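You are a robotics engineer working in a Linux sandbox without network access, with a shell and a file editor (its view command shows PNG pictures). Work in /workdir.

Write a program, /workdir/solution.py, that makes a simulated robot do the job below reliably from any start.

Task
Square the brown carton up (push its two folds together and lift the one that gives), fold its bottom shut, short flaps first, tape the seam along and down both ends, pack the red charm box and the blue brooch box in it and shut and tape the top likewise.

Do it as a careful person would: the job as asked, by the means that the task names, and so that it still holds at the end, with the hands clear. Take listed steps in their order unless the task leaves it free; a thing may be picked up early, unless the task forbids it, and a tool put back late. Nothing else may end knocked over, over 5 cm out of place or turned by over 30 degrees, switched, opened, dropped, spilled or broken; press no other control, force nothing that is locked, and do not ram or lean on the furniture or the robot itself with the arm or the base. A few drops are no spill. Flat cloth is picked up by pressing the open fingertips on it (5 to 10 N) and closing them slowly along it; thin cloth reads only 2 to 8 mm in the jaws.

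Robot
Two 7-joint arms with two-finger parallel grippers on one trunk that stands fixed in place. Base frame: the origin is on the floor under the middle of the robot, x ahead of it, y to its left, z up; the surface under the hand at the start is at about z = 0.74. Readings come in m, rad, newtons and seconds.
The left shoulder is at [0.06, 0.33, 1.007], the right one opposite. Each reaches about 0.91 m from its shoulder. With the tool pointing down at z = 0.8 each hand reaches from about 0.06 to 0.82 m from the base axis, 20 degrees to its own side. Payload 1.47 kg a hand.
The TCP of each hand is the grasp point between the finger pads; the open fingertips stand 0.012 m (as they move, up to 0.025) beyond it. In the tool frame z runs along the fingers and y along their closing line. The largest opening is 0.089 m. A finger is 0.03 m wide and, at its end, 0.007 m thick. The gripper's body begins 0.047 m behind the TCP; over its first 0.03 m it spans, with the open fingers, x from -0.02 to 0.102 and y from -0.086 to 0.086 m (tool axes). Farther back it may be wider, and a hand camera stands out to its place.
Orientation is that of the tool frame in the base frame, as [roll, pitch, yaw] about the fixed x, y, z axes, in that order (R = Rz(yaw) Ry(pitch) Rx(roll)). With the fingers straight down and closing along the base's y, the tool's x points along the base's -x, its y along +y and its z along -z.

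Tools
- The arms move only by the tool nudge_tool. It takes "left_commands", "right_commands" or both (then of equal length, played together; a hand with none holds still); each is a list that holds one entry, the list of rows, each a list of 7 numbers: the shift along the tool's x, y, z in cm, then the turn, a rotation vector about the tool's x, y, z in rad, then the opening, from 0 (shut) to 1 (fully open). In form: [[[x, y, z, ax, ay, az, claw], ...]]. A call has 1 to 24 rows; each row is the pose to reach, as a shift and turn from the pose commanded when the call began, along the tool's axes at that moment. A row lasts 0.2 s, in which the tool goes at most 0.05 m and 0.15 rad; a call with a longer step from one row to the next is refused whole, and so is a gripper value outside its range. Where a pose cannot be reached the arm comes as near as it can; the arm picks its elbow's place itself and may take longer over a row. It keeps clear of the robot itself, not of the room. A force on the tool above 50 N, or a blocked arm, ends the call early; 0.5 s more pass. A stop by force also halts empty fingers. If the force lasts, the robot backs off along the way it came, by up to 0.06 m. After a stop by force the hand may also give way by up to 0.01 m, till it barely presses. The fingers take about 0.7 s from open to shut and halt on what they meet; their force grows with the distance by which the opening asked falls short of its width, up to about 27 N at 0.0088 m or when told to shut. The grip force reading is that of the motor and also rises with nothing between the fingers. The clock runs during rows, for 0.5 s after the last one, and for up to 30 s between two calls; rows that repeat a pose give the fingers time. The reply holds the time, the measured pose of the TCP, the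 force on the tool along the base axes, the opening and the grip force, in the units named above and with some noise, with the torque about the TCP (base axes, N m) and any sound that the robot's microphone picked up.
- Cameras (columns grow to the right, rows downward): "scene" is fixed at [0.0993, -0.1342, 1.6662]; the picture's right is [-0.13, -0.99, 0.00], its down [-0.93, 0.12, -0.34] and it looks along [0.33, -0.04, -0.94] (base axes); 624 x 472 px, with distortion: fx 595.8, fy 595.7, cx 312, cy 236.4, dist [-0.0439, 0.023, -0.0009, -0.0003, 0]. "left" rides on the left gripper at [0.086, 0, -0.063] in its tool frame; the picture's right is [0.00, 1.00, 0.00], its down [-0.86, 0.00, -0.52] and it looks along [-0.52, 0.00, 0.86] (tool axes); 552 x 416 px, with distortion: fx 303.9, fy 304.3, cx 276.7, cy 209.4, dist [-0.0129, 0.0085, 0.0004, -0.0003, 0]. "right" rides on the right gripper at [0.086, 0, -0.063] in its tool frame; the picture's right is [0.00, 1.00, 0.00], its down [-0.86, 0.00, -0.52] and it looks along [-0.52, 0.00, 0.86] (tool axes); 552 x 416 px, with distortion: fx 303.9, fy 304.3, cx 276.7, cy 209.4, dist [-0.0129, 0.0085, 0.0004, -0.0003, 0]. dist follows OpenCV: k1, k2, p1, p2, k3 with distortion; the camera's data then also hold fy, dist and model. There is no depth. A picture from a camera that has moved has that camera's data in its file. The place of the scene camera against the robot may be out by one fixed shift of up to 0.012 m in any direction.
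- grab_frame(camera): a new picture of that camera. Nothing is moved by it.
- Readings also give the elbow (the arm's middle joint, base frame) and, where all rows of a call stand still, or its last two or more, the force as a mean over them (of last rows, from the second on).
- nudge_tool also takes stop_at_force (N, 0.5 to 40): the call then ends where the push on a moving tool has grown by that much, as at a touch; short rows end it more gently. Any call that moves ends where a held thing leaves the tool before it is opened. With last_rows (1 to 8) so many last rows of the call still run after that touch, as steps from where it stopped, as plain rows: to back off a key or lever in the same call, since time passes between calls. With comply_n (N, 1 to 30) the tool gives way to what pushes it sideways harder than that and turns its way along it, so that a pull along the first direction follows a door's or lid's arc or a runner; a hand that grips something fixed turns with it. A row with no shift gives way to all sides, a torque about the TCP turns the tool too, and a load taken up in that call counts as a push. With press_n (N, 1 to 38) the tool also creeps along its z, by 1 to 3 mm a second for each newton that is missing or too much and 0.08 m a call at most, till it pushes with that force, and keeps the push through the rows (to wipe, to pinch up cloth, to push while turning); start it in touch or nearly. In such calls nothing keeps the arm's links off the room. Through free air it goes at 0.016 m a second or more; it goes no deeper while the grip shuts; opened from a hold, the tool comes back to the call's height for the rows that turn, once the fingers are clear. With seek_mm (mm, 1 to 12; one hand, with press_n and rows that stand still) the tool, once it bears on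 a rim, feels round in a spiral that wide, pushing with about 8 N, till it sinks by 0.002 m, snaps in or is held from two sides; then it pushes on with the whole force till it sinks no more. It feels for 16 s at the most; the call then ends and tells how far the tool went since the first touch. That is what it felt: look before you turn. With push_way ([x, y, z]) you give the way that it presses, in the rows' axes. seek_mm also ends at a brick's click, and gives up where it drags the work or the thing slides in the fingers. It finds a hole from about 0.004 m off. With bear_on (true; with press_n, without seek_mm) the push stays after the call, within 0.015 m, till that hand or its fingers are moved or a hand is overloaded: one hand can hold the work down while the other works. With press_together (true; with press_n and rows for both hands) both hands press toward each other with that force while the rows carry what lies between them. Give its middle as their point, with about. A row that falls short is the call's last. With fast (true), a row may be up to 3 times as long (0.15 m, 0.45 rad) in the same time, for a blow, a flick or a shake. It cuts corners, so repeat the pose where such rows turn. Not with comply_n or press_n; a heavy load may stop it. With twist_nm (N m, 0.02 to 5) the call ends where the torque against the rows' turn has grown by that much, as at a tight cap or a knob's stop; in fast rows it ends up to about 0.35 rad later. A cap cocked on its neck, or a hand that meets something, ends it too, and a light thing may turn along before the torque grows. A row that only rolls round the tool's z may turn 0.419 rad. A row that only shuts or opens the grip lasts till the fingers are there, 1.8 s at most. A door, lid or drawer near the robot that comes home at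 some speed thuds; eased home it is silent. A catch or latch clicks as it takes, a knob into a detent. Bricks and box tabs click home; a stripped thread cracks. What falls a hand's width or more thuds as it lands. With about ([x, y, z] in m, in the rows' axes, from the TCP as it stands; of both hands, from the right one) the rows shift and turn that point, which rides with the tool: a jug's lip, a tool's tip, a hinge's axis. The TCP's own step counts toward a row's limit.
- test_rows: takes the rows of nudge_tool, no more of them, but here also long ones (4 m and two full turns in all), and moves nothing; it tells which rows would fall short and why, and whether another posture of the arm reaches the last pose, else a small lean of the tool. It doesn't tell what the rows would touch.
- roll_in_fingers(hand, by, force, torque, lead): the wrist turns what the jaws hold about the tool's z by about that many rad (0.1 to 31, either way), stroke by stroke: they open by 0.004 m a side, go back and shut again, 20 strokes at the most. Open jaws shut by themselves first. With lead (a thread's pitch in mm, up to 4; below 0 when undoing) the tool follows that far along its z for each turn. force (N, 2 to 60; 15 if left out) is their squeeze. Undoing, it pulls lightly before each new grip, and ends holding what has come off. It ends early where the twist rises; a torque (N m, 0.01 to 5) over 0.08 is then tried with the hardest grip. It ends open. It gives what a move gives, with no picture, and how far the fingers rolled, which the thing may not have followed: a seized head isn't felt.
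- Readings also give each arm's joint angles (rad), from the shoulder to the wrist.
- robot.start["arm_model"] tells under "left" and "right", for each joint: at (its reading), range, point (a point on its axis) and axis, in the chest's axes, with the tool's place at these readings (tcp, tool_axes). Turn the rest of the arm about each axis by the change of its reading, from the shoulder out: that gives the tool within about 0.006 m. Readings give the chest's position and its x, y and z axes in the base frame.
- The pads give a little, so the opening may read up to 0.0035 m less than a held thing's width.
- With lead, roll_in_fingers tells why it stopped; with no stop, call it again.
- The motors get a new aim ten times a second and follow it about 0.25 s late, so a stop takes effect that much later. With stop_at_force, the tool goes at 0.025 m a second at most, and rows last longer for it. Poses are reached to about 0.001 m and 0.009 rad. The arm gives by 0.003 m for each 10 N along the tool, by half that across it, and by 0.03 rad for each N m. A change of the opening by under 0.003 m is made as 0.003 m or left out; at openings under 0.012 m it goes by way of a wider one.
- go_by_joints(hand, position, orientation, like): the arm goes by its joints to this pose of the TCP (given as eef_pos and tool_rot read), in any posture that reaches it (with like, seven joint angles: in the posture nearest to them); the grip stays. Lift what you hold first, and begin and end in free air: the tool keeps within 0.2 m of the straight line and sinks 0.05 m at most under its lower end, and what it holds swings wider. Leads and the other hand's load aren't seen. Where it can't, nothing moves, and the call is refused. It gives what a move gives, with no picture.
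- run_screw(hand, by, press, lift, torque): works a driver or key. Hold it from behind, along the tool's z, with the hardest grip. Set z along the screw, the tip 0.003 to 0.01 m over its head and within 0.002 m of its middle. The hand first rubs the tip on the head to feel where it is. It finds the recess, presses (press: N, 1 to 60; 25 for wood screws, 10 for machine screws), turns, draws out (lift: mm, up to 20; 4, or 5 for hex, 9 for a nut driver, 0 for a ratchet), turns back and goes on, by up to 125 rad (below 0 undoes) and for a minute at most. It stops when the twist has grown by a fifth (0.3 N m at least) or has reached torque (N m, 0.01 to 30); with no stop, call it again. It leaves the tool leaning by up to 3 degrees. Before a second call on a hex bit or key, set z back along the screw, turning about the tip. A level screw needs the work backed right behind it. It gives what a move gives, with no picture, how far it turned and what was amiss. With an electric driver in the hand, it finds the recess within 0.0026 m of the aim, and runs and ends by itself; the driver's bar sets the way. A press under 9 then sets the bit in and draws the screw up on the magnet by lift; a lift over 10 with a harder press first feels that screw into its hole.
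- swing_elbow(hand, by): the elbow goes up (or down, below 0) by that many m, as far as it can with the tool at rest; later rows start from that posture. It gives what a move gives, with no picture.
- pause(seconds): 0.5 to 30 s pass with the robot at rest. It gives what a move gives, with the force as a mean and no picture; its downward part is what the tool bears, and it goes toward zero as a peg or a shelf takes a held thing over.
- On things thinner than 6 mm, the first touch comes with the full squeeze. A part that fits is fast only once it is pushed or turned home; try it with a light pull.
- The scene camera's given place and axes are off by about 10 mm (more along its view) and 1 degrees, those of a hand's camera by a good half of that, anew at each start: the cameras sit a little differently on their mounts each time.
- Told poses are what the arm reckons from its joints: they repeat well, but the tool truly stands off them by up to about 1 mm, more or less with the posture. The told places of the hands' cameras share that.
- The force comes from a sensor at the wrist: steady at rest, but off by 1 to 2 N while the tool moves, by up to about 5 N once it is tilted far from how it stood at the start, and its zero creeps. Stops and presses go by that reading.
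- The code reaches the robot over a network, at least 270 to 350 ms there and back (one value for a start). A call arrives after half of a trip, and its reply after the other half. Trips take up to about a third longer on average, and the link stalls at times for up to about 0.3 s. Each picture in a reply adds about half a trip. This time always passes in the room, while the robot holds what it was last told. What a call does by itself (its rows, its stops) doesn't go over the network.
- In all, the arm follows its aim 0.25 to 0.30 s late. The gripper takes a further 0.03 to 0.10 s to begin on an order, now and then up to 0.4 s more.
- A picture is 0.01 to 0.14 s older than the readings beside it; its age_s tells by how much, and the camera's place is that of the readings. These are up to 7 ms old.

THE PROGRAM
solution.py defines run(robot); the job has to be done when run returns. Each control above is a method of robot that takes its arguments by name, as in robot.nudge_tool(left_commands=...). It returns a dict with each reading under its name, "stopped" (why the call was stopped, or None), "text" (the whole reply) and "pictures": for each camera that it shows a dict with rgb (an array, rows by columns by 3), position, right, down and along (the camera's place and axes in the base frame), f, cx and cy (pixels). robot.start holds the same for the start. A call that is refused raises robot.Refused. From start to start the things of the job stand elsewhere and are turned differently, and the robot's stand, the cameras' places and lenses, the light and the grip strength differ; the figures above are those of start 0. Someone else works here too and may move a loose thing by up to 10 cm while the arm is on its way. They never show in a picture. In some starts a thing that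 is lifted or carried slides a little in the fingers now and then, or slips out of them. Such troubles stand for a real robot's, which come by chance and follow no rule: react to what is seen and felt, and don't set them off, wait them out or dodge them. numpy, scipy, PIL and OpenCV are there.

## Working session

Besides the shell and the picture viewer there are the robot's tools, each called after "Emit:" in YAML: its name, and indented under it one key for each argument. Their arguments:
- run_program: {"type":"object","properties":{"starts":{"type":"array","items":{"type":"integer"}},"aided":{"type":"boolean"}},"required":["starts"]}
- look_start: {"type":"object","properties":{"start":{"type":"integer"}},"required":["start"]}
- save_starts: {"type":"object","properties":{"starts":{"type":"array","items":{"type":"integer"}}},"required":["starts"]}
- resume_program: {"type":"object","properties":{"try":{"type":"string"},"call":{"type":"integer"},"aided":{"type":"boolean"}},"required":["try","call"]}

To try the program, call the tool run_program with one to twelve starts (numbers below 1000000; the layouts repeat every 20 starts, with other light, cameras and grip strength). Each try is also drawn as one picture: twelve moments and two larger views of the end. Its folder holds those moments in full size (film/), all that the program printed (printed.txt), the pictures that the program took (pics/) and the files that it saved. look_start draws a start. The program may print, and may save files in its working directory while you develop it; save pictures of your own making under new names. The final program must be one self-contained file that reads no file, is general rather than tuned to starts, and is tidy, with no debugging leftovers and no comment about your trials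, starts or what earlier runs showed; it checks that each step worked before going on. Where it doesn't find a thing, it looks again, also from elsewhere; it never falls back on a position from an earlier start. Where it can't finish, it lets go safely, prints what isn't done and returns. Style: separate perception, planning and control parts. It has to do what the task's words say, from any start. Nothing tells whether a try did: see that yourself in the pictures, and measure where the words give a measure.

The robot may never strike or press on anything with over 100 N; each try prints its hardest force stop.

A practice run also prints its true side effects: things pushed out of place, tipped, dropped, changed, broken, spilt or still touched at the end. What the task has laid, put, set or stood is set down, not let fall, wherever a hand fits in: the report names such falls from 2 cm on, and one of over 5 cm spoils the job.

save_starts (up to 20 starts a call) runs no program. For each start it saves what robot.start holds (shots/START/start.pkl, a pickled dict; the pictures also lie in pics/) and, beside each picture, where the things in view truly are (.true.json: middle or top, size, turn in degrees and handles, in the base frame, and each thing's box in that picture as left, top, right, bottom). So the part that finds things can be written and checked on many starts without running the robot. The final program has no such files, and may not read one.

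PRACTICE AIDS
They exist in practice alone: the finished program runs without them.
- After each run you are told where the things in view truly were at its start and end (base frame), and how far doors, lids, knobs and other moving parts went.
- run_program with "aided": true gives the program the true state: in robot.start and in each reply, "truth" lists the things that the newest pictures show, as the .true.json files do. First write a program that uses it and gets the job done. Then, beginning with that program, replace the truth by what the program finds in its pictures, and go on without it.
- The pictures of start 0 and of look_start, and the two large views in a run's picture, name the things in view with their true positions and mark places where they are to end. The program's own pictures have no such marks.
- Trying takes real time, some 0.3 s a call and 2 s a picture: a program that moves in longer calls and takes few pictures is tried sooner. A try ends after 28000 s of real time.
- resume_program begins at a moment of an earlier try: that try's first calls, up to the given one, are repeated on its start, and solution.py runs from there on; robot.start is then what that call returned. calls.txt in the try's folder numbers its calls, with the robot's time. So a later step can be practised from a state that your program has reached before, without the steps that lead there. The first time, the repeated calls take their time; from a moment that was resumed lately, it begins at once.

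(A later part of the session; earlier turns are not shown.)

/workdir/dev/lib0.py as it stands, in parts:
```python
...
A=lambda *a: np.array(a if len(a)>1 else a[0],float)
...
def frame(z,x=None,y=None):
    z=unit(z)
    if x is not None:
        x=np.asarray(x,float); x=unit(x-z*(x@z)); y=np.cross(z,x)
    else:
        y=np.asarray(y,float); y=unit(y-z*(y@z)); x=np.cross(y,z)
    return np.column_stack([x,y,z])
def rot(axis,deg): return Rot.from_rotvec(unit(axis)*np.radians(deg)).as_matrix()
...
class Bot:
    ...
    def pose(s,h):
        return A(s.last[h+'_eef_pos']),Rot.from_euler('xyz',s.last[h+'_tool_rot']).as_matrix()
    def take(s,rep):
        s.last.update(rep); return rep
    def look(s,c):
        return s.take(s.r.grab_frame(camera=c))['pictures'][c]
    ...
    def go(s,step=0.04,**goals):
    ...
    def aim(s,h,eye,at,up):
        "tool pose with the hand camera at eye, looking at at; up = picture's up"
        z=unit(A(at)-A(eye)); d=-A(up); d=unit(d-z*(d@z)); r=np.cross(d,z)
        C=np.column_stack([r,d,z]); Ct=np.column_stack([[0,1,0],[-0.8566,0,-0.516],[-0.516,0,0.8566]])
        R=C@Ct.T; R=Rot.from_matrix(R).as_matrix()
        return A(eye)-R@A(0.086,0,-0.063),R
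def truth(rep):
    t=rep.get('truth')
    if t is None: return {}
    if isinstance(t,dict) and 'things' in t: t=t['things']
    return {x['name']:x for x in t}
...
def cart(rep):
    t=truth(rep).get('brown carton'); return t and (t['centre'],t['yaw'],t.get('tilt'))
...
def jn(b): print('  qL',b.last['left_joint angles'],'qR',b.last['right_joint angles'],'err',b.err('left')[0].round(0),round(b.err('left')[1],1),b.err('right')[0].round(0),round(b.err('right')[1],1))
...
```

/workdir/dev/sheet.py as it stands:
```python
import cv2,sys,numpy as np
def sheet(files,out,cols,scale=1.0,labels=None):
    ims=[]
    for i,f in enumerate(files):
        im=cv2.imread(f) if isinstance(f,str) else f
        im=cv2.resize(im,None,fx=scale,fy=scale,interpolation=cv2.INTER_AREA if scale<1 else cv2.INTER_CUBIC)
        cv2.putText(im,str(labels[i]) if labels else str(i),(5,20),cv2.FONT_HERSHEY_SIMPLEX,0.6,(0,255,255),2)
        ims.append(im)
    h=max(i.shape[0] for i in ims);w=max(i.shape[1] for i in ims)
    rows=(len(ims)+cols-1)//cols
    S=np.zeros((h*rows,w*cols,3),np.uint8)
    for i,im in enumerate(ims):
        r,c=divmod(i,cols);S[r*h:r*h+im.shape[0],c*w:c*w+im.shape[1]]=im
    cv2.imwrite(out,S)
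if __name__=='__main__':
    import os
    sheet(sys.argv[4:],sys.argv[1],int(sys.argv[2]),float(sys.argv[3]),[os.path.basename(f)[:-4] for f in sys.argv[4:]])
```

Emit:
run_program:
  starts: [6]
  aided: true

```text
start 6: the program ran to its end; ended at 45 s after 28 calls; force stops 0; side effects: none; picture: runs/004_start6/film.png
truly, at the start (base frame, m): brown carton middle [0.494, -0.018, 0.742], turned -98.0 degrees; red charm box middle [0.604, 0.224, 0.755], turned 6.0 degrees; brown carton inside top [0.45, -0.012, 0.818], turned -98.0 degrees; blue brooch box middle [0.35, 0.183, 0.757], turned -128.0 degrees; brown carton back wall middle [0.474, -0.167, 0.751], turned to 178.0 degrees (shut 90.0, open 0.0); brown carton back bottom flap middle [0.386, -0.155, 0.751], turned to 0.0 degrees (shut 90.0, open 0.0); brown carton back top flap middle [0.562, -0.178, 0.751], turned to 0.0 degrees (shut 90.0, open 0.0); brown carton front bottom flap middle [0.406, -0.006, 0.742], turned to 0.0 degrees (shut 90.0, open 0.0); brown carton left wall middle [0.498, 0.012, 0.748], turned to 2.0 degrees (shut 90.0, open 0.0); brown carton left bottom flap middle [0.414, 0.023, 0.748], turned to 0.0 degrees (shut 90.0, open 0.0); brown carton front top flap middle [0.582, -0.03, 0.742], turned to 0.0 degrees (shut 90.0, open 0.0); red tape gun middle [0.499, -0.37, 0.769], turned 9.0 degrees; brown carton left top flap middle [0.582, 0.0, 0.748], turned to 0.0 degrees (shut 90.0, open 0.0); carton leaflet middle [0.784, -0.069, 0.873], turned -86.0 degrees
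truly, at the end (base frame, m): brown carton middle [0.495, -0.031, 0.742], turned -98.0 degrees; red charm box middle [0.604, 0.224, 0.755], turned 6.0 degrees; blue brooch box middle [0.35, 0.183, 0.757], turned -128.0 degrees; brown carton left wall middle [0.503, 0.034, 0.807], turned to 56.6 degrees (shut 90.0, open 0.0); brown carton left bottom flap middle [0.419, 0.045, 0.807], turned to 0.0 degrees (shut 90.0, open 0.0); brown carton left top flap middle [0.588, 0.022, 0.807], turned to 0.0 degrees (shut 90.0, open 0.0); brown carton front bottom flap middle [0.407, -0.019, 0.742], turned to 0.1 degrees (shut 90.0, open 0.0); brown carton front top flap middle [0.583, -0.043, 0.742], turned to 0.1 degrees (shut 90.0, open 0.0); brown carton right wall middle [0.475, -0.178, 0.805], turned to 56.6 degrees (shut 90.0, open 0.0); red tape gun middle [0.499, -0.37, 0.769], turned 9.0 degrees; brown carton back wall middle [0.483, -0.113, 0.871], turned to 123.4 degrees (shut 90.0, open 0.0); brown carton right bottom flap middle [0.39, -0.166, 0.805], turned to -0.0 degrees (shut 90.0, open 0.0); brown carton right top flap middle [0.559, -0.189, 0.805], turned to -0.0 degrees (shut 90.0, open 0.0); brown carton back bottom flap middle [0.395, -0.101, 0.871], turned to 0.0 degrees (shut 90.0, open 0.0); brown carton back top flap middle [0.571, -0.125, 0.871], turned to 0.0 degrees (shut 90.0, open 0.0); carton leaflet middle [0.784, -0.069, 0.873], turned -86.0 degrees
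truly, parts that move: brown carton back wall turns from 90 (shut) to 0 (open) degrees: 178 at the start, 60.1 to 178 on the way, 123.4 at the end; brown carton back bottom flap turns from 90 (shut) to 0 (open) degrees: 0 at the start, 0 to 0 on the way, 0 at the end; brown carton back top flap turns from 90 (shut) to 0 (open) degrees: 0 at the start, 0 to 0 on the way, 0 at the end; brown carton front bottom flap turns from 90 (shut) to 0 (open) degrees: 0 at the start, 0 to 0.1 on the way, 0.1 at the end; brown carton left wall turns from 90 (shut) to 0 (open) degrees: 2 at the start, 2 to 119.9 on the way, 56.6 at the end; brown carton left bottom flap turns from 90 (shut) to 0 (open) degrees: 0 at the start, 0 to 0 on the way, 0 at the end; brown carton front top flap turns from 90 (shut) to 0 (open) degrees: 0 at the start, 0 to 0.1 on the way, 0.1 at the end; brown carton left top flap turns from 90 (shut) to 0 (open) degrees: 0 at the start, 0 to 0 on the way, 0 at the end
 bw=178 fbf=0 ftf=0 lbf=0 ltf=0 lw=2 rbf=-0 rw=2 ([0.496, -0.014, 0.742], -98.0, 0)
5 t=14 FL [0.5, 1.8, 1.2] FR [-0.2, -2.6, -0.3] | bbf=0 btf=0 bw=178 fbf=0 ftf=0 lbf=0 ltf=0 lw=2 rbf=-0 rw=2 ([0.496, -0.013, 0.745], -98.0, 2)
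10 t=15 FL [1.1, 4.2, 1.5] FR [-0.5, -4.8, -0.1] | bbf=0 btf=0 bw=178 fbf=0 ftf=0 lbf=0 ltf=0 lw=2 rbf=-0 rw=2 ([0.497, -0.012, 0.749], -98.0, 4)
20 t=17 FL [0.7, 9.0, 2.6] FR [-1.3, -11.4, 1.2] | bbf=0 btf=0 bw=178 fbf=0 ftf=0 lbf=0 ltf=0 lw=2 rbf=-0 rw=2 ([0.498, -0.008, 0.756], -97.0, 8)
 t=17 FL [0.7, 9.0, 2.6] FR [-1.3, -11.4, 1.2] | bbf=0 btf=0 bw=178 fbf=0 ftf=0 lbf=0 ltf=0 lw=2 rbf=-0 rw=2 ([0.498, -0.008, 0.756], -98.0, 8)
30 t=19 FL [1.7, 13.9, 6.3] FR [-2.3, -19.1, 3.4] | bbf=0 btf=0 bw=178 fbf=0 ftf=0 lbf=0 ltf=0 lw=2 rbf=-0 rw=2 ([0.501, -0.001, 0.761], -97.0, 11)
45 t=20 FL [2.1, 15.8, 13.0] FR [-2.5, -12.9, 5.7] | bbf=-0 btf=-0 bw=140 fbf=0 ftf=0 lbf=-0 ltf=-0 lw=40 rbf=-0 rw=40 ([0.502, 0.0, 0.742], -98.0, 0)
60 t=22 FL [0.5, 19.6, 15.9] FR [-3.8, -14.3, 11.8] | bbf=-0 btf=-0 bw=126 fbf=0 ftf=0 lbf=-0 ltf=-0 lw=54 rbf=-0 rw=54 ([0.502, 0.0, 0.742], -98.0, 0)
 t=22 FL [0.5, 19.6, 15.9] FR [-3.8, -14.3, 11.8] | bbf=-0 btf=-0 bw=126 fbf=0 ftf=0 lbf=-0 ltf=-0 lw=54 rbf=-0 rtf=-0 rw=54 ([0.502, 0.0, 0.742], -98.0, 0)
75 t=24 FL [-0.7, 23.3, 17.4] FR [-6.5, -14.7, 21.8] | bbf=-0 btf=-0 bw=112 fbf=0 ftf=0 lbf=-0 ltf=-0 lw=68 rbf=-0 rtf=-0 rw=68 ([0.502, -0.001, 0.742], -98.0, 0)
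90 t=26 FL [0.7, 0.9, 0.0] FR [0.8, -3.6, 0.3] | bbf=0 btf=0 bw=82 fbf=0 ftf=0 lbf=0 ltf=0 lw=98 rbf=-0 rtf=-0 rw=98 ([0.494, -0.036, 0.742], -97.0, 0)
 t=26 FL [0.7, 0.9, 0.0] FR [0.8, -3.6, 0.3] | bbf=0 btf=0 bw=83 fbf=0 lbf=0 ltf=0 lw=97 rbf=-0 rtf=-0 rw=97 ([0.494, -0.033, 0.742], -97.0, 0)
100 t=28 FL [1.3, 4.5, -1.8] FR [-0.5, -6.0, 0.8] | bbf=0 btf=0 bw=60 fbf=0 lbf=0 ltf=0 lw=120 rbf=-0 rtf=-0 rw=120 ([0.491, -0.062, 0.755], -97.0, 1)
  qL [2.283, -1.014, -2.028, 2.176, -0.555, 0.52, -2.758] qR [1.82, -0.894, -1.62, 2.492, -0.332, 0.386, -2.634] err [ 0.  2. -1.] 0.7 [ 0. -1.  1.] 0.4
rel t=31 FL [0.2, 0.1, 0.1] FR [0.3, -1.7, 0.2] | bbf=0 btf=0 bw=123 fbf=0 ftf=0 lbf=0 ltf=0 lw=57 rbf=-0 rtf=-0 rw=57 ([0.495, -0.031, 0.742], -98.0, 0)
rel t=33 FL [-0.2, 0.2, -0.2] FR [0.3, -1.8, 0.3] | bbf=0 btf=0 bw=123 fbf=0 ftf=0 lbf=0 ltf=0 lw=57 rbf=-0 rtf=-0 rw=57 ([0.495, -0.031, 0.742], -98.0, 0)
10s t=44 FL [0.1, 0.3, 0.2] FR [0.4, -1.8, 0.2] | bbf=0 btf=0 bw=123 fbf=0 ftf=0 lbf=0 ltf=0 lw=57 rbf=-0 rtf=-0 rw=57 ([0.495, -0.031, 0.742], -98.0, 0)
```

```bash
cd /workdir; head -c 2500 runs/004_start6/printed.txt; python3 dev/sheet.py view/a.png 3 0.8 $(ls runs/004_start6/pics/*.png | sed -n '4,12p')
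```

```text
{'brown carton back wall': {'name': 'brown carton back wall', 'centre': [0.474, -0.167, 0.751], 'moves': 'turns', 'axis': [-0.99, 0.13, 0.0], 'pivot': [0.46, -0.271, 0.749], 'now': 178.0, 'shut_open': [90.0, 0.0]}, 'brown carton left wall': {'name': 'brown carton left wall', 'centre': [0.498, 0.012, 0.748], 'moves': 'turns', 'axis': [-0.99, 0.13, 0.0], 'pivot': [0.488, -0.063, 0.749], 'now': 2.0, 'shut_open': [90.0, 0.0]}}
  qL [2.162, -0.834, -1.862, 2.194, -0.314, 0.648, -2.861] qR [1.281, -0.422, -1.353, 2.515, -0.101, 0.695, -2.983] err [ 0.  0. -0.] 0.3 [-1.  0. -0.] 0.2
 t=4 FL [0.0, 0.0, -0.2] FR [0.4, -1.1, 0.3] | bbf=0 btf=0 bw=178 fbf=0 ftf=0 lbf=0 ltf=0 lw=2 ([0.494, -0.018, 0.742], -98.0, 0)
STOP stopped in row 1 (left hand): the force on the tool changed by as much as was asked; the commanded pose now lies on the row's line, as far along as the tool got
[0.5114 0.1061 0.7425]
 t=5 FL [0.4, 0.4, 0.9] FR [0.0, -0.8, 0.1] | bbf=0 btf=0 bw=178 fbf=0 ftf=0 lbf=0 ltf=0 lw=2 ([0.494, -0.018, 0.742], -98.0, 0)
STOP stopped in row 1 (right hand): the force on the tool changed by as much as was asked; the commanded pose now lies on the row's line, as far along as the tool got
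[ 0.4557 -0.2897  0.7414]
 t=7 FL [0.2, 0.5, 0.6] FR [0.2, -0.9, 0.9] | bbf=0 btf=0 bw=178 fbf=0 ftf=0 lbf=0 ltf=0 lw=2 ([0.494, -0.018, 0.742], -98.0, 0)
 t=9 FL [0.2, -0.4, -0.3] FR [0.2, -1.0, 0.0] | bbf=0 btf=0 bw=178 fbf=0 ftf=0 lbf=0 ltf=0 lw=2 ([0.494, -0.018, 0.742], -98.0, 0)
STOP stopped in row 1 (right hand): the force on the tool changed by as much as was asked; the commanded pose now lies on the row's line, as far along as the tool got
 t=11 FL [0.3, 0.2, 1.4] FR [0.3, -0.9, -0.1] | bbf=0 btf=0 bw=178 fbf=0 ftf=0 lbf=0 ltf=0 lw=2 ([0.496, -0.014, 0.742], -98.0, 0)
r 0.25704417852285233
 t=11 FL [0.3, 0.2, 1.4] FR [0.3, -0.9, -0.1] | bbf=0 btf=0 bw=178 fbf=0 ftf=0 lbf=0 ltf=0 lw=2 rbf=-0 rw=2 ([0.496, -0.014, 0.742], -98.0, 0)
5 t=14 FL [0.5, 1.8, 1.2] FR [-0.2, -2.6, -0.3] | bbf=0 btf=0 bw=178 fbf=0 ftf=0 lbf=0 ltf=0 lw=2 rbf=-0 rw=2 ([0.496, -0.013, 0.745], -98.0, 2)
10 t=15 FL [1.1, 4.2, 1.5] FR [-0.5, -4.8, -0.1] | bbf=0 btf=0 bw=178 fbf=0 ftf=0 lbf=0 ltf=0 lw=2 rbf=-0 rw=2 ([0.497, -0.012, 0.749], -98.0, 4)
20 t=17 FL [0.7, 9.0, 2.6] FR [-1.3, -11.4, 1.2] | bbf=0 btf=0 bw=178 fbf=0 ftf=0 lbf=0 ltf=0 lw=2 rbf=-0 rw=2 ([0.498, -0.008, 0.756], -97.0, 8)
 t=17 FL [0.7, 9.0, 2.6] FR [-1.3, -11.4, 1.2] | bbf=0 btf=0 bw=178 fbf=0 ftf=0 lbf=0 ltf=0 lw=2 rbf=-0 rw=2 ([0.498
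```

View /workdir/view/a.png

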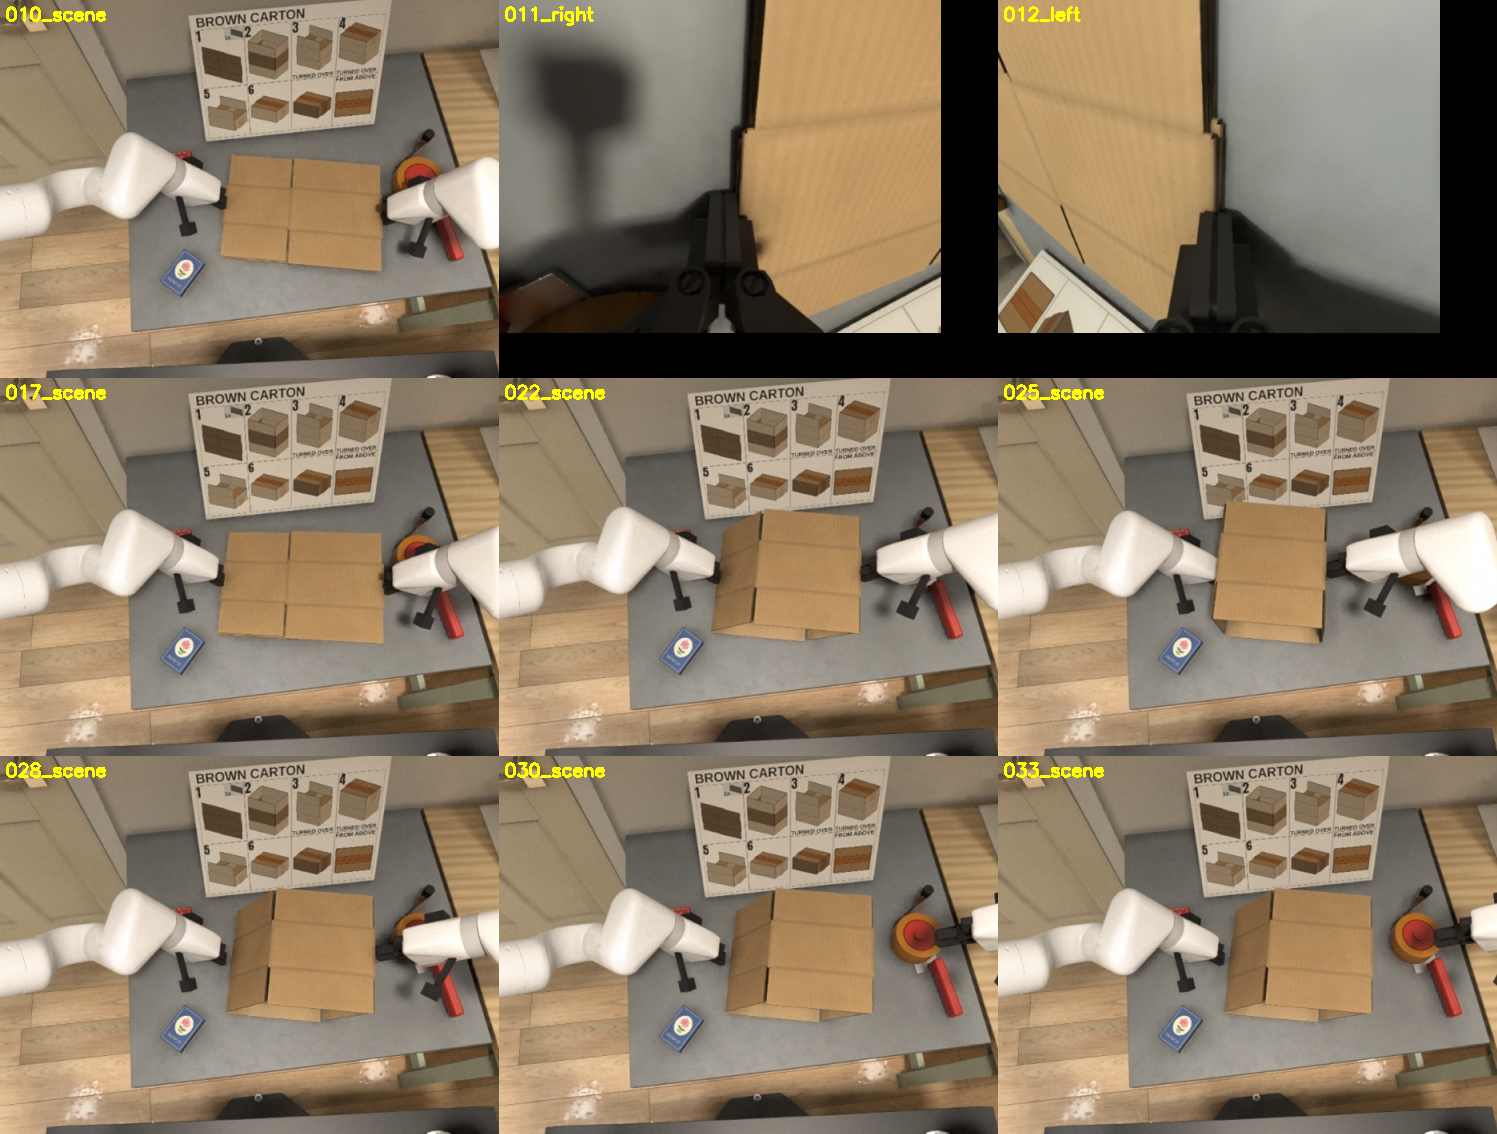

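```bash
cd /workdir; cat > dev/cam.py <<'E'
import numpy as np, cv2, json
def load(f):
    c=json.load(open(f[:-4]+'.json')); c['rgb']=cv2.imread(f)[:,:,::-1].copy(); return c
def KD(c):
    return np.array([[c['f'],0,c['cx']],[0,c.get('fy',c['f']),c['cy']],[0,0,1.]]),np.array(c.get('dist',[0]*5),float)
def RC(c):
    R=np.array([c['right'],c['down'],c['along']],float); U,_,V=np.linalg.svd(R); return U@V,np.array(c['position'],float)
def proj(c,P):
    P=np.asarray(P,float); R,t=RC(c); K,D=KD(c); q=(P.reshape(-1,3)-t)@R.T
    x=q[:,0]/q[:,2]; y=q[:,1]/q[:,2]; r=np.minimum(x*x+y*y,3); k=1+D[0]*r+D[1]*r*r
    xd=x*k+2*D[2]*x*y+D[3]*(r+2*x*x); yd=y*k+D[2]*(r+2*y*y)+2*D[3]*x*y
    o=np.stack([K[0,0]*xd+K[0,2],K[1,1]*yd+K[1,2]],1); o[q[:,2]<=0]=-1e4
    return o.reshape(P.shape[:-1]+(2,))
def ray(c,px):
    R,t=RC(c); K,D=KD(c); n=cv2.undistortPoints(np.array(px,float).reshape(-1,1,2),K,D).reshape(-1,2)
    d=np.c_[n,np.ones(len(n))]@R; return t,d/np.linalg.norm(d,axis=1)[:,None]
def onz(c,px,z):
    t,d=ray(c,px); return t+d*((z-t[2])/d[:,2])[:,None]
def tri(obs):
    M=np.zeros((3,3)); b=np.zeros(3)
    for c,px in obs:
        t,d=ray(c,[px]); N=np.eye(3)-np.outer(d[0],d[0]); M+=N; b+=N@t
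    P=np.linalg.solve(M,b); return P,[float(np.linalg.norm(proj(c,P)-px).round(1)) for c,px in obs]
def ortho(c,O,X,Y,xr,yr,res=0.0005,grid=0.01):
    xs=np.arange(xr[0],xr[1],res); ys=np.arange(yr[1],yr[0],-res)
    P=np.asarray(O)+xs[None,:,None]*np.asarray(X)+ys[:,None,None]*np.asarray(Y)
    m=proj(c,P).astype(np.float32); im=cv2.remap(c['rgb'][:,:,::-1].copy(),m[...,0],m[...,1],cv2.INTER_CUBIC)
    if grid:
        o=im.copy()
        for k in range(int(np.ceil(xr[0]/grid)),int(xr[1]/grid)+1):
            i=int(round((k*grid-xr[0])/res)); cv2.line(o,(i,0),(i,9999),(0,255,0) if k%5==0 else (255,255,0),1)
            if k%2==0: cv2.putText(im,str(round(k*grid*1000)),(i+2,12),0,0.4,(0,255,255),1)
        for k in range(int(np.ceil(yr[0]/grid)),int(yr[1]/grid)+1):
            i=int(round((yr[1]-k*grid)/res)); cv2.line(o,(0,i),(9999,i),(0,255,0) if k%5==0 else (255,255,0),1)
            if k%2==0: cv2.putText(im,str(round(k*grid*1000)),(2,i-2),0,0.4,(0,255,255),1)
        im=cv2.addWeighted(im,0.75,o,0.25,0)
    return im
E
python3 - <<'E'
import sys;sys.path.insert(0,'dev')
from cam import *
a=np.radians(1); X=np.array([np.cos(a),np.sin(a),0]); Y=np.array([-X[1],X[0],0])
ims=[]
c=load('runs/002_start0/pics/002_right.png'); ims.append(ortho(c,[0.385,-0.55,0.785],X,Y,(-0.17,0.17),(-0.08,0.08),0.0004))
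c=load('runs/002_start0/pics/007_right.png'); ims.append(ortho(c,[0.385,-0.55,0.793],X,Y,(-0.17,0.17),(-0.08,0.08),0.0004))
top=np.hstack(ims); ims=[]
c=load('runs/003_start0/pics/004_right.png'); ims.append(ortho(c,[0.385,-0.55,0.793],X,Y,(0.0,0.17),(-0.06,0.04),0.0002))
c=load('runs/003_start0/pics/009_right.png'); ims.append(ortho(c,[0.385,-0.55,0.793],X,Y,(0.0,0.17),(-0.06,0.04),0.0002))
bot=np.hstack(ims); w=min(top.shape[1],bot.shape[1])
cv2.imwrite('view/a.png',np.vstack([top[:,:w],bot[:,:w]]))
E
```

```text
(no output)
```

View /workdir/view/a.png

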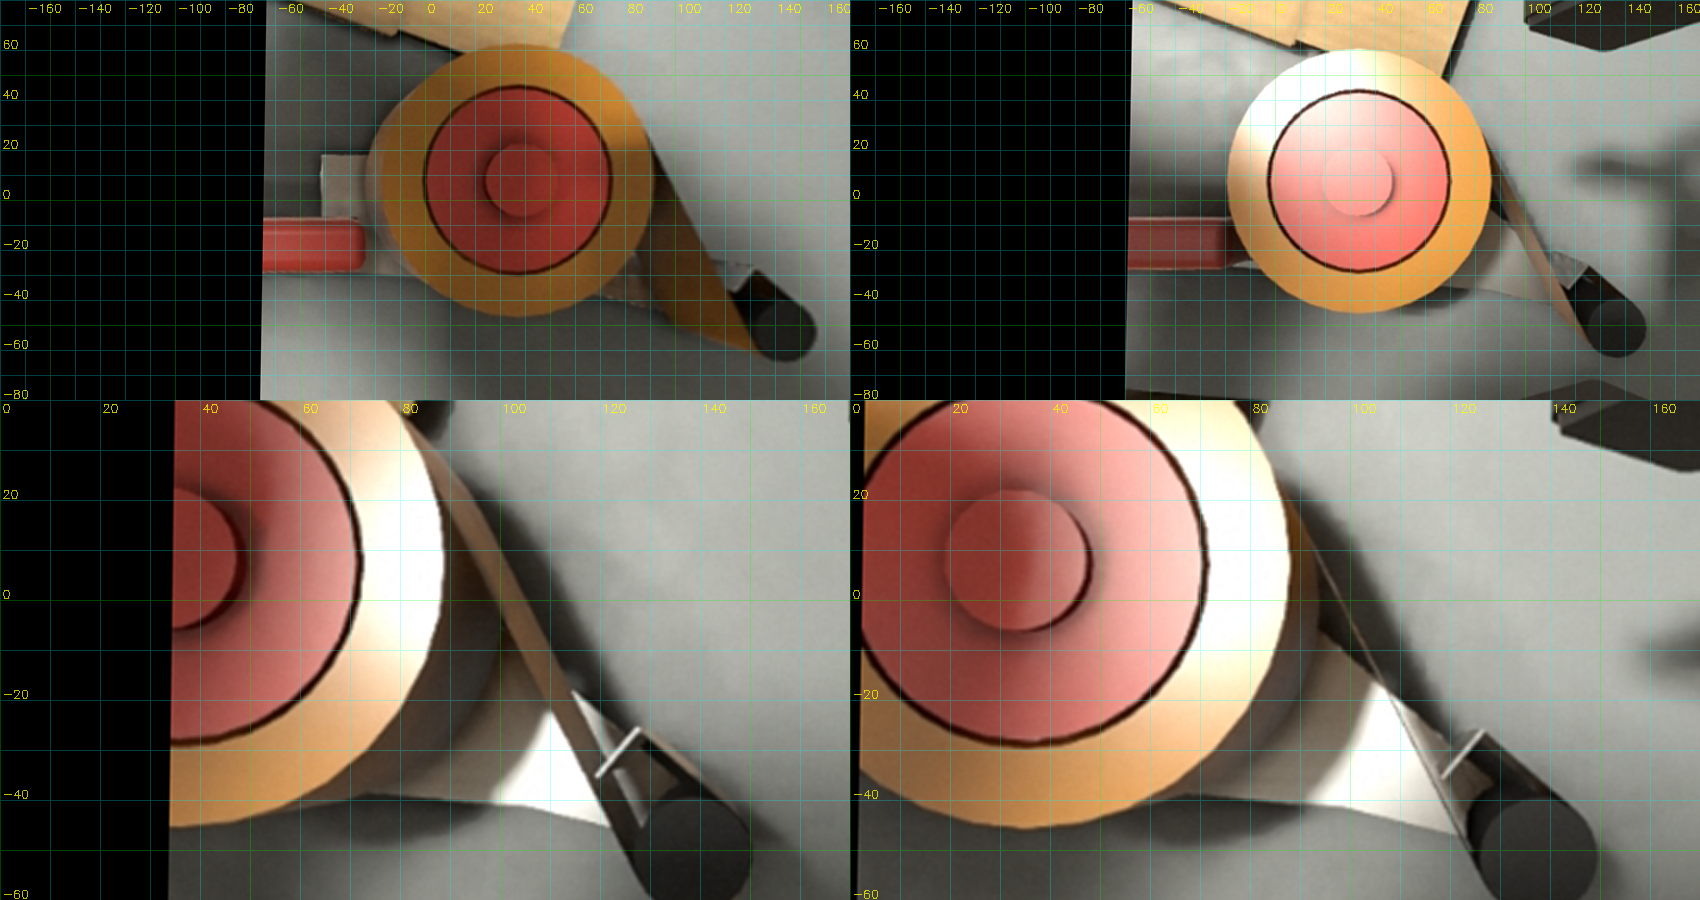

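```bash
cd /workdir
cat > dev/kin.py <<'E'
import numpy as np,pickle
from scipy.spatial.transform import Rotation as Rot
M=pickle.load(open('/workdir/shots/0/start.pkl','rb'))['arm_model']
def rv(a,t):
    K=np.array([[0,-a[2],a[1]],[a[2],0,-a[0]],[-a[1],a[0],0]]); return np.eye(3)+np.sin(t)*K+(1-np.cos(t))*K@K
class Arm:
    def __init__(s,h):
        m=M[h]; o=np.array([0,0,1.007]); s.h=h
        s.at=np.array(m['at']); s.P=np.array(m['point'])+o; s.W=np.array(m['axis']); s.W/=np.linalg.norm(s.W,axis=1)[:,None]
        s.tcp=np.array(m['tcp'])+o; s.R=Rot.from_matrix(np.array(m['tool_axes']).T).as_matrix(); s.lim=np.array(m['range'])
    def fk(s,q):
        R=np.eye(3); t=np.zeros(3); P=[];W=[]
        for i in range(7):
            P.append(R@s.P[i]+t); W.append(R@s.W[i]); r=rv(s.W[i],q[i]-s.at[i]); t=t+R@(s.P[i]-r@s.P[i]); R=R@r
        return R@s.tcp+t,R@s.R,np.array(P),np.array(W)
    def ik(s,p,R,q,it=60,ref=None):
        q=np.array(q,float)
        for k in range(it):
            t,Rc,P,W=s.fk(q); e=np.r_[p-t,0.3*Rot.from_matrix(R@Rc.T).as_rotvec()]
            J=np.vstack([np.cross(W,t-P).T,0.3*W.T]); Ji=J.T@np.linalg.inv(J@J.T+1e-4*np.eye(6)); d=Ji@e
            if ref is not None and k<it-12: d=d+(np.eye(7)-Ji@J)@(0.3*(ref-q))
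            elif np.abs(e).max()<2e-4: break
            q=np.clip(q+d*min(1,0.4/(np.abs(d).max()+1e-9)),s.lim[:,0]+0.03,s.lim[:,1]-0.03)
        return q,np.linalg.norm(e)
ARM={h:Arm(h) for h in('left','right')}
if __name__=='__main__':
    np.set_printoptions(precision=3,suppress=True)
    for h in ARM:
        print(h,*ARM[h].fk(np.zeros(7)),sep='\n')
E
python3 dev/kin.py
```

```text
left
[-0.041  0.33   1.889]
[[-1.  0.  0.]
 [-0. -1.  0.]
 [ 0.  0.  1.]]
[[ 0.06   0.33   1.007]
 [ 0.06   0.33   1.007]
 [ 0.06   0.33   1.3  ]
 [ 0.113  0.33   1.3  ]
 [ 0.035  0.33   1.642]
 [ 0.035  0.33   1.642]
 [-0.041  0.33   1.739]]
[[ 0.  0. -1.]
 [-0.  1.  0.]
 [-0. -0. -1.]
 [-0.  1.  0.]
 [ 0.  0. -1.]
 [-0.  1.  0.]
 [-0. -0. -1.]]
right
[-0.041 -0.33   1.889]
[[-1.  0.  0.]
 [-0. -1. -0.]
 [ 0. -0.  1.]]
[[ 0.06  -0.33   1.007]
 [ 0.06  -0.33   1.007]
 [ 0.06  -0.33   1.3  ]
 [ 0.112 -0.33   1.3  ]
 [ 0.035 -0.33   1.643]
 [ 0.035 -0.33   1.643]
 [-0.041 -0.33   1.74 ]]
[[ 0.  0.  1.]
 [-0.  1.  0.]
 [ 0.  0.  1.]
 [-0.  1. -0.]
 [ 0. -0.  1.]
 [ 0.  1. -0.]
 [ 0. -0.  1.]]
```

```bash
cd /workdir; cat >> dev/lib0.py <<'E'
def joints(b,h,p,R,like=None):
    kw={} if like is None else {'like':[float(x) for x in like]}
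    b.take(b.r.go_by_joints(hand=h,position=[float(x) for x in p],orientation=[float(x) for x in Rot.from_matrix(R).as_euler('xyz')],**kw)); b.cmd[h]=(A(p),R)
    if b.last['stopped']: print('JSTOP',b.last['stopped']); b.cmd[h]=b.pose(h)
TILT=np.radians(35)
GT=A(-0.205,0.033,0.0); GR=frame([np.sin(TILT),0,-np.cos(TILT)],x=[1,0,0])
def gun2tool(p,R): return A(p)+R@GT,R@GR
def tool2gun(p,R):
    Rg=R@GR.T; return p-Rg@GT,Rg
def wr(b,h,tag=''):
    L=b.last; print(tag,'t=%.0f'%L['clock'],'F',L[h+'_wrist_force'],'M',L[h+'_moment'],'op',L[h+'_opening'],L[h+'_gripper_force'],{k:v for k,v in L.items() if 'sound' in k or 'heard' in k} or '')
E
cat > dev/e4.py <<'E'
def run(robot):
    b=Bot(robot)
    b.go(right=([0.42,-0.30,1.0],)); b.look('right'); b.look('scene')
    g=truth(b.last)['red tape gun']; Rg=rot(Z,g['yaw']); pg=A(g['handles'][0])+Rg@A(0.235,-0.033,0)
    p,R=gun2tool(pg,Rg)
    joints(b,'right',p+Z*0.15,R,[0,-0.5,0,2.2,0,0.8,0]); jn(b)
    b.go(right=(p-R[:,2]*0.06,R,0.6)); b.go(right=(p,R)); wr(b,'right'); b.look('right')
    b.go(right=(None,None,0)); wr(b,'right','shut')
    b.go(step=0.01,right=(p+Z*0.04,R)); b.take(robot.pause(seconds=0.5)); wr(b,'right','lift'); b.look('right'); print(truth(b.last)['red tape gun'])
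    b.go(right=(p+Z*0.2,R)); b.look('scene'); print(truth(b.last)['red tape gun']); jn(b)
    def GP(y,h,lean): return gun2tool([0.42,y,0.753+0.012+h],rot([1,0,0],lean)@rot([0,1,0],90))
    pl,Rl=b.aim('left',[0.30,0.15,0.90],[0.42,-0.05,0.77],[0,0,-1]); print(pl,Rl[:,2])
    b.go(right=GP(-0.1,0.12,20)); jn(b); wr(b,'right','up')
    pl,Rl=b.aim('left',[0.33,0.13,0.88],[0.42,-0.05,0.77],[0,0,1]); print(pl,Rl[:,2])
    joints(b,'left',pl,Rl); jn(b)
    b.go(right=GP(0.0,0.02,20)); b.take(robot.pause(seconds=0.5)); wr(b,'right','near'); b.look('left'); b.look('right'); b.look('scene'); print(truth(b.last)['red tape gun'])
    b.go(right=GP(0.0,-0.03,20),stop_at_force=6); wr(b,'right','touch'); print(b.last['text'][-300:]); b.look('left')
    h=tool2gun(*b.cmd['right'])[0][2]-0.765; print('h',h)
    for y in(-0.02,-0.05,-0.08,-0.12):
        b.go(step=0.006,right=GP(y,h,20)); wr(b,'right',y); print(cart(b.last))
    b.look('left')
    for dh in(0.01,0.03):
        b.go(step=0.005,right=GP(-0.12,h+dh,20)); wr(b,'right',dh); b.look('left')
    b.look('scene'); print(truth(b.last).keys())
E
cat dev/lib0.py dev/e4.py > solution.py
```

```text
(no output)
```

Emit:
run_program:
  starts: [6]
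  aided: true

```text
start 6: the program ran to its end; ended at 48 s after 32 calls; force stops 1, the hardest at 80 N; side effects: tape gun is still touched; order brooch is still touched; picture: runs/005_start6/film.png
truly, at the start (base frame, m): brown carton middle [0.494, -0.018, 0.742], turned -98.0 degrees; red charm box middle [0.604, 0.224, 0.755], turned 6.0 degrees; brown carton inside top [0.45, -0.012, 0.818], turned -98.0 degrees; blue brooch box middle [0.35, 0.183, 0.757], turned -128.0 degrees; brown carton back wall middle [0.474, -0.167, 0.751], turned to 178.0 degrees (shut 90.0, open 0.0); brown carton back bottom flap middle [0.386, -0.155, 0.751], turned to 0.0 degrees (shut 90.0, open 0.0); brown carton back top flap middle [0.562, -0.178, 0.751], turned to 0.0 degrees (shut 90.0, open 0.0); brown carton front bottom flap middle [0.406, -0.006, 0.742], turned to 0.0 degrees (shut 90.0, open 0.0); brown carton left wall middle [0.498, 0.012, 0.748], turned to 2.0 degrees (shut 90.0, open 0.0); brown carton left bottom flap middle [0.414, 0.023, 0.748], turned to 0.0 degrees (shut 90.0, open 0.0); brown carton front top flap middle [0.582, -0.03, 0.742], turned to 0.0 degrees (shut 90.0, open 0.0); red tape gun middle [0.499, -0.37, 0.769], turned 9.0 degrees; brown carton left top flap middle [0.582, 0.0, 0.748], turned to 0.0 degrees (shut 90.0, open 0.0); carton leaflet middle [0.784, -0.069, 0.873], turned -86.0 degrees
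truly, at the end (base frame, m): brown carton middle [0.494, -0.018, 0.742], turned -98.0 degrees; red charm box middle [0.604, 0.224, 0.755], turned 6.0 degrees; brown carton inside top [0.45, -0.012, 0.819], turned -98.0 degrees; blue brooch box middle [0.316, 0.196, 0.757], turned -113.0 degrees; red tape gun middle [0.411, -0.12, 0.946], turned 117.0 degrees; brown carton left bottom flap middle [0.414, 0.023, 0.748], turned to 0.4 degrees (shut 90.0, open 0.0); brown carton front bottom flap middle [0.406, -0.006, 0.742], turned to -0.0 degrees (shut 90.0, open 0.0); brown carton left wall middle [0.498, 0.012, 0.748], turned to 2.0 degrees (shut 90.0, open 0.0); brown carton back bottom flap middle [0.386, -0.155, 0.751], turned to 0.0 degrees (shut 90.0, open 0.0); brown carton right bottom flap middle [0.386, -0.185, 0.744], turned to -0.0 degrees (shut 90.0, open 0.0); brown carton left top flap middle [0.582, 0.0, 0.748], turned to 0.0 degrees (shut 90.0, open 0.0); brown carton back wall middle [0.474, -0.167, 0.751], turned to 178.0 degrees (shut 90.0, open 0.0); brown carton front top flap middle [0.582, -0.03, 0.742], turned to 0.0 degrees (shut 90.0, open 0.0); brown carton back top flap middle [0.562, -0.178, 0.751], turned to 0.0 degrees (shut 90.0, open 0.0); carton leaflet middle [0.784, -0.069, 0.873], turned -86.0 degrees
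truly, parts that move: brown carton back wall turns from 90 (shut) to 0 (open) degrees: 178 at the start, 178 to 178 on the way, 178 at the end; brown carton back bottom flap turns from 90 (shut) to 0 (open) degrees: 0 at the start, 0 to 0 on the way, 0 at the end; brown carton back top flap turns from 90 (shut) to 0 (open) degrees: 0 at the start, 0 to 0 on the way, 0 at the end; brown carton front bottom flap turns from 90 (shut) to 0 (open) degrees: 0 at the start, 0 to 0 on the way, -0 at the end; brown carton left wall turns from 90 (shut) to 0 (open) degrees: 2 at the start, 2 to 2 on the way, 2 at the end; brown carton left bottom flap turns from 90 (shut) to 0 (open) degrees: 0 at the start, 0 to 0.4 on the way, 0.4 at the end; brown carton front top flap turns from 90 (shut) to 0 (open) degrees: 0 at the start, 0 to 0 on the way, 0 at the end; brown carton left top flap turns from 90 (shut) to 0 (open) degrees: 0 at the start, 0 to 0 on the way, 0 at the end
, 'yaw': 9.0, 'tilt': 10, 'foot_top_z': [0.905, 1.016], 'handles': [[0.411, -0.402, 0.976]]}
  qL [1.253, -0.464, -0.737, 2.155, -0.312, 1.351, -2.506] qR [-0.061, -0.658, -0.185, 2.838, 0.298, 0.4, -0.642] err [ 0.  0. -0.] 0.0 [-1. -0. -0.] 0.2
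[0.3545 0.0592 0.8881] [ 0.2557 -0.4262 -0.8677]
  qL [1.253, -0.466, -0.737, 2.155, -0.312, 1.351, -2.506] qR [0.073, 0.471, 0.192, 1.243, 0.461, 2.286, 0.248] err [ 0.  0. -0.] 0.0 [0. 0. 1.] 0.7
up t=22 F [-1.3, 1.5, -2.0] M [-0.33, -0.4, 0.14] op 0.022 20.0 
[0.3598 0.0705 0.7967] [ 0.4468 -0.8936  0.0419]
JSTOP stopped (left hand): the force on the tool passed its limit at 80 N (the readings are from after the stop); the commanded pose is now the measured one
  qL [-0.141, 0.389, 0.298, 2.758, 1.932, 1.375, 2.485] qR [0.07, 0.48, 0.192, 1.239, 0.468, 2.293, 0.248] err [0. 0. 0.] 0.0 [-0. -0. -0.] 0.2
near t=31 F [0.1, 0.2, -1.0] M [-0.34, -0.58, 0.01] op 0.022 19.9 
{'name': 'red tape gun', 'centre': [0.412, -0.001, 0.934], 'size': [0.307, 0.125, 0.058], 'yaw': 116.0, 'tilt': 99, 'foot_top_z': [0.765, 1.102], 'handles': [[0.428, -0.048, 1.014]]}
STOP stopped in row 2 (right hand): the force on the tool changed by as much as was asked; the commanded pose now lies on the row's line, as far along as the tool got
touch t=34 F [0.1, -1.2, 0.7] M [-0.33, -0.51, 0.07] op 0.022 20.4 
]
chest position: [0.0, -0.0, 1.0069]
chest axes: [[1.0, 0.0, 0.0], [0.0, 1.0, 0.0], [0.0, 0.0, 1.0]]
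stops so far: 1, the hardest at 80 N
stopped in row 2 (right hand): the force on the tool changed by as much as was asked; the commanded pose now lies on the row's line, as far along as the tool got
h 0.0027580621612199874
-0.02 t=36 F [-1.5, 1.2, -1.7] M [-0.33, -0.44, 0.13] op 0.022 19.4 
None
-0.05 t=38 F [-1.3, 1.5, -1.6] M [-0.35, -0.46, 0.15] op 0.022 20.1 
None
-0.08 t=40 F [-1.4, 1.2, -1.5] M [-0.33, -0.47, 0.12] op 0.022 19.6 
None
-0.12 t=43 F [-1.3, 1.3, -1.7] M [-0.34, -0.44, 0.14] op 0.022 19.8 
None
0.01 t=45 F [-1.3, 1.3, -1.6] M [-0.34, -0.45, 0.13] op 0.022 20.1 
0.03 t=47 F [-1.2, 1.3, -1.8] M [-0.33, -0.43, 0.13] op 0.022 19.8 
dict_keys(['brown carton', 'red charm box', 'brown carton inside', 'blue brooch box', 'red tape gun', 'brown carton left bottom flap', 'brown carton front bottom flap', 'brown carton left wall', 'brown carton back bottom flap', 'brown carton right bottom flap', 'brown carton left top flap', 'brown carton back wall', 'brown carton front top flap', 'brown carton back top flap', 'carton leaflet'])
```

```bash
cd /workdir; head -7 runs/005_start6/printed.txt | cut -c1-260; cat runs/005_start6/calls.txt | tr '\n' ';'; python3 dev/sheet.py view/a.png 4 0.7 $(ls runs/005_start6/pics/*.png | sed -n '6,17p')
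```

```text
  qL [1.253, -0.466, -0.737, 2.155, -0.312, 1.351, -2.506] qR [0.079, -0.539, -0.304, 2.911, 0.344, 0.188, -0.705] err [ 0.  0. -0.] 0.0 [0. 1. 0.] 0.1
 t=10 F [1.2, -1.2, -1.7] M [0.14, -0.01, 0.13] op 0.0528 0.1 
shut t=12 F [-0.1, -1.0, 1.3] M [0.02, 0.04, 0.15] op 0.022 19.9 
lift t=15 F [0.6, -1.1, -5.4] M [-0.01, 0.31, 0.12] op 0.022 19.7 
{'name': 'red tape gun', 'centre': [0.5, -0.37, 0.801], 'size': [0.307, 0.125, 0.058], 'yaw': 9.0, 'tilt': 10, 'foot_top_z': [0.746, 0.856], 'handles': [[0.412, -0.402, 0.817]]}
{'name': 'red tape gun', 'centre': [0.5, -0.37, 0.96], 'size': [0.307, 0.125, 0.058], 'yaw': 9.0, 'tilt': 10, 'foot_top_z': [0.905, 1.016], 'handles': [[0.411, -0.402, 0.976]]}
  qL [1.253, -0.464, -0.737, 2.155, -0.312, 1.351, -2.506] qR [-0.061, -0.658, -0.185, 2.838, 0.298, 0.4, -0.642] err [ 0.  0. -0.] 0.0 [-1. -0. -0.] 0.2
1 2.4 s nudge_tool;2 2.7 s grab_frame;3 3.1 s grab_frame;4 6.7 s go_by_joints;5 9.0 s nudge_tool;6 10.2 s nudge_tool;7 10.5 s grab_frame;8 12.1 s nudge_tool;9 14.1 s nudge_tool;10 15.4 s pause;11 15.8 s grab_frame;12 17.9 s nudge_tool;13 18.2 s grab_frame;14 21.8 s nudge_tool;15 27.9 s go_by_joints;16 29.6 s nudge_tool;17 31.0 s pause;18 31.3 s grab_frame;19 31.8 s grab_frame;20 32.2 s grab_frame;21 34.4 s nudge_tool;22 34.7 s grab_frame;23 36.5 s nudge_tool;24 38.5 s nudge_tool;25 40.4 s nudge_tool;26 42.7 s nudge_tool;27 43.0 s grab_frame;28 44.6 s nudge_tool;29 45.0 s grab_frame;30 47.0 s nudge_tool;31 47.3 s grab_frame;32 47.8 s grab_frame;
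```

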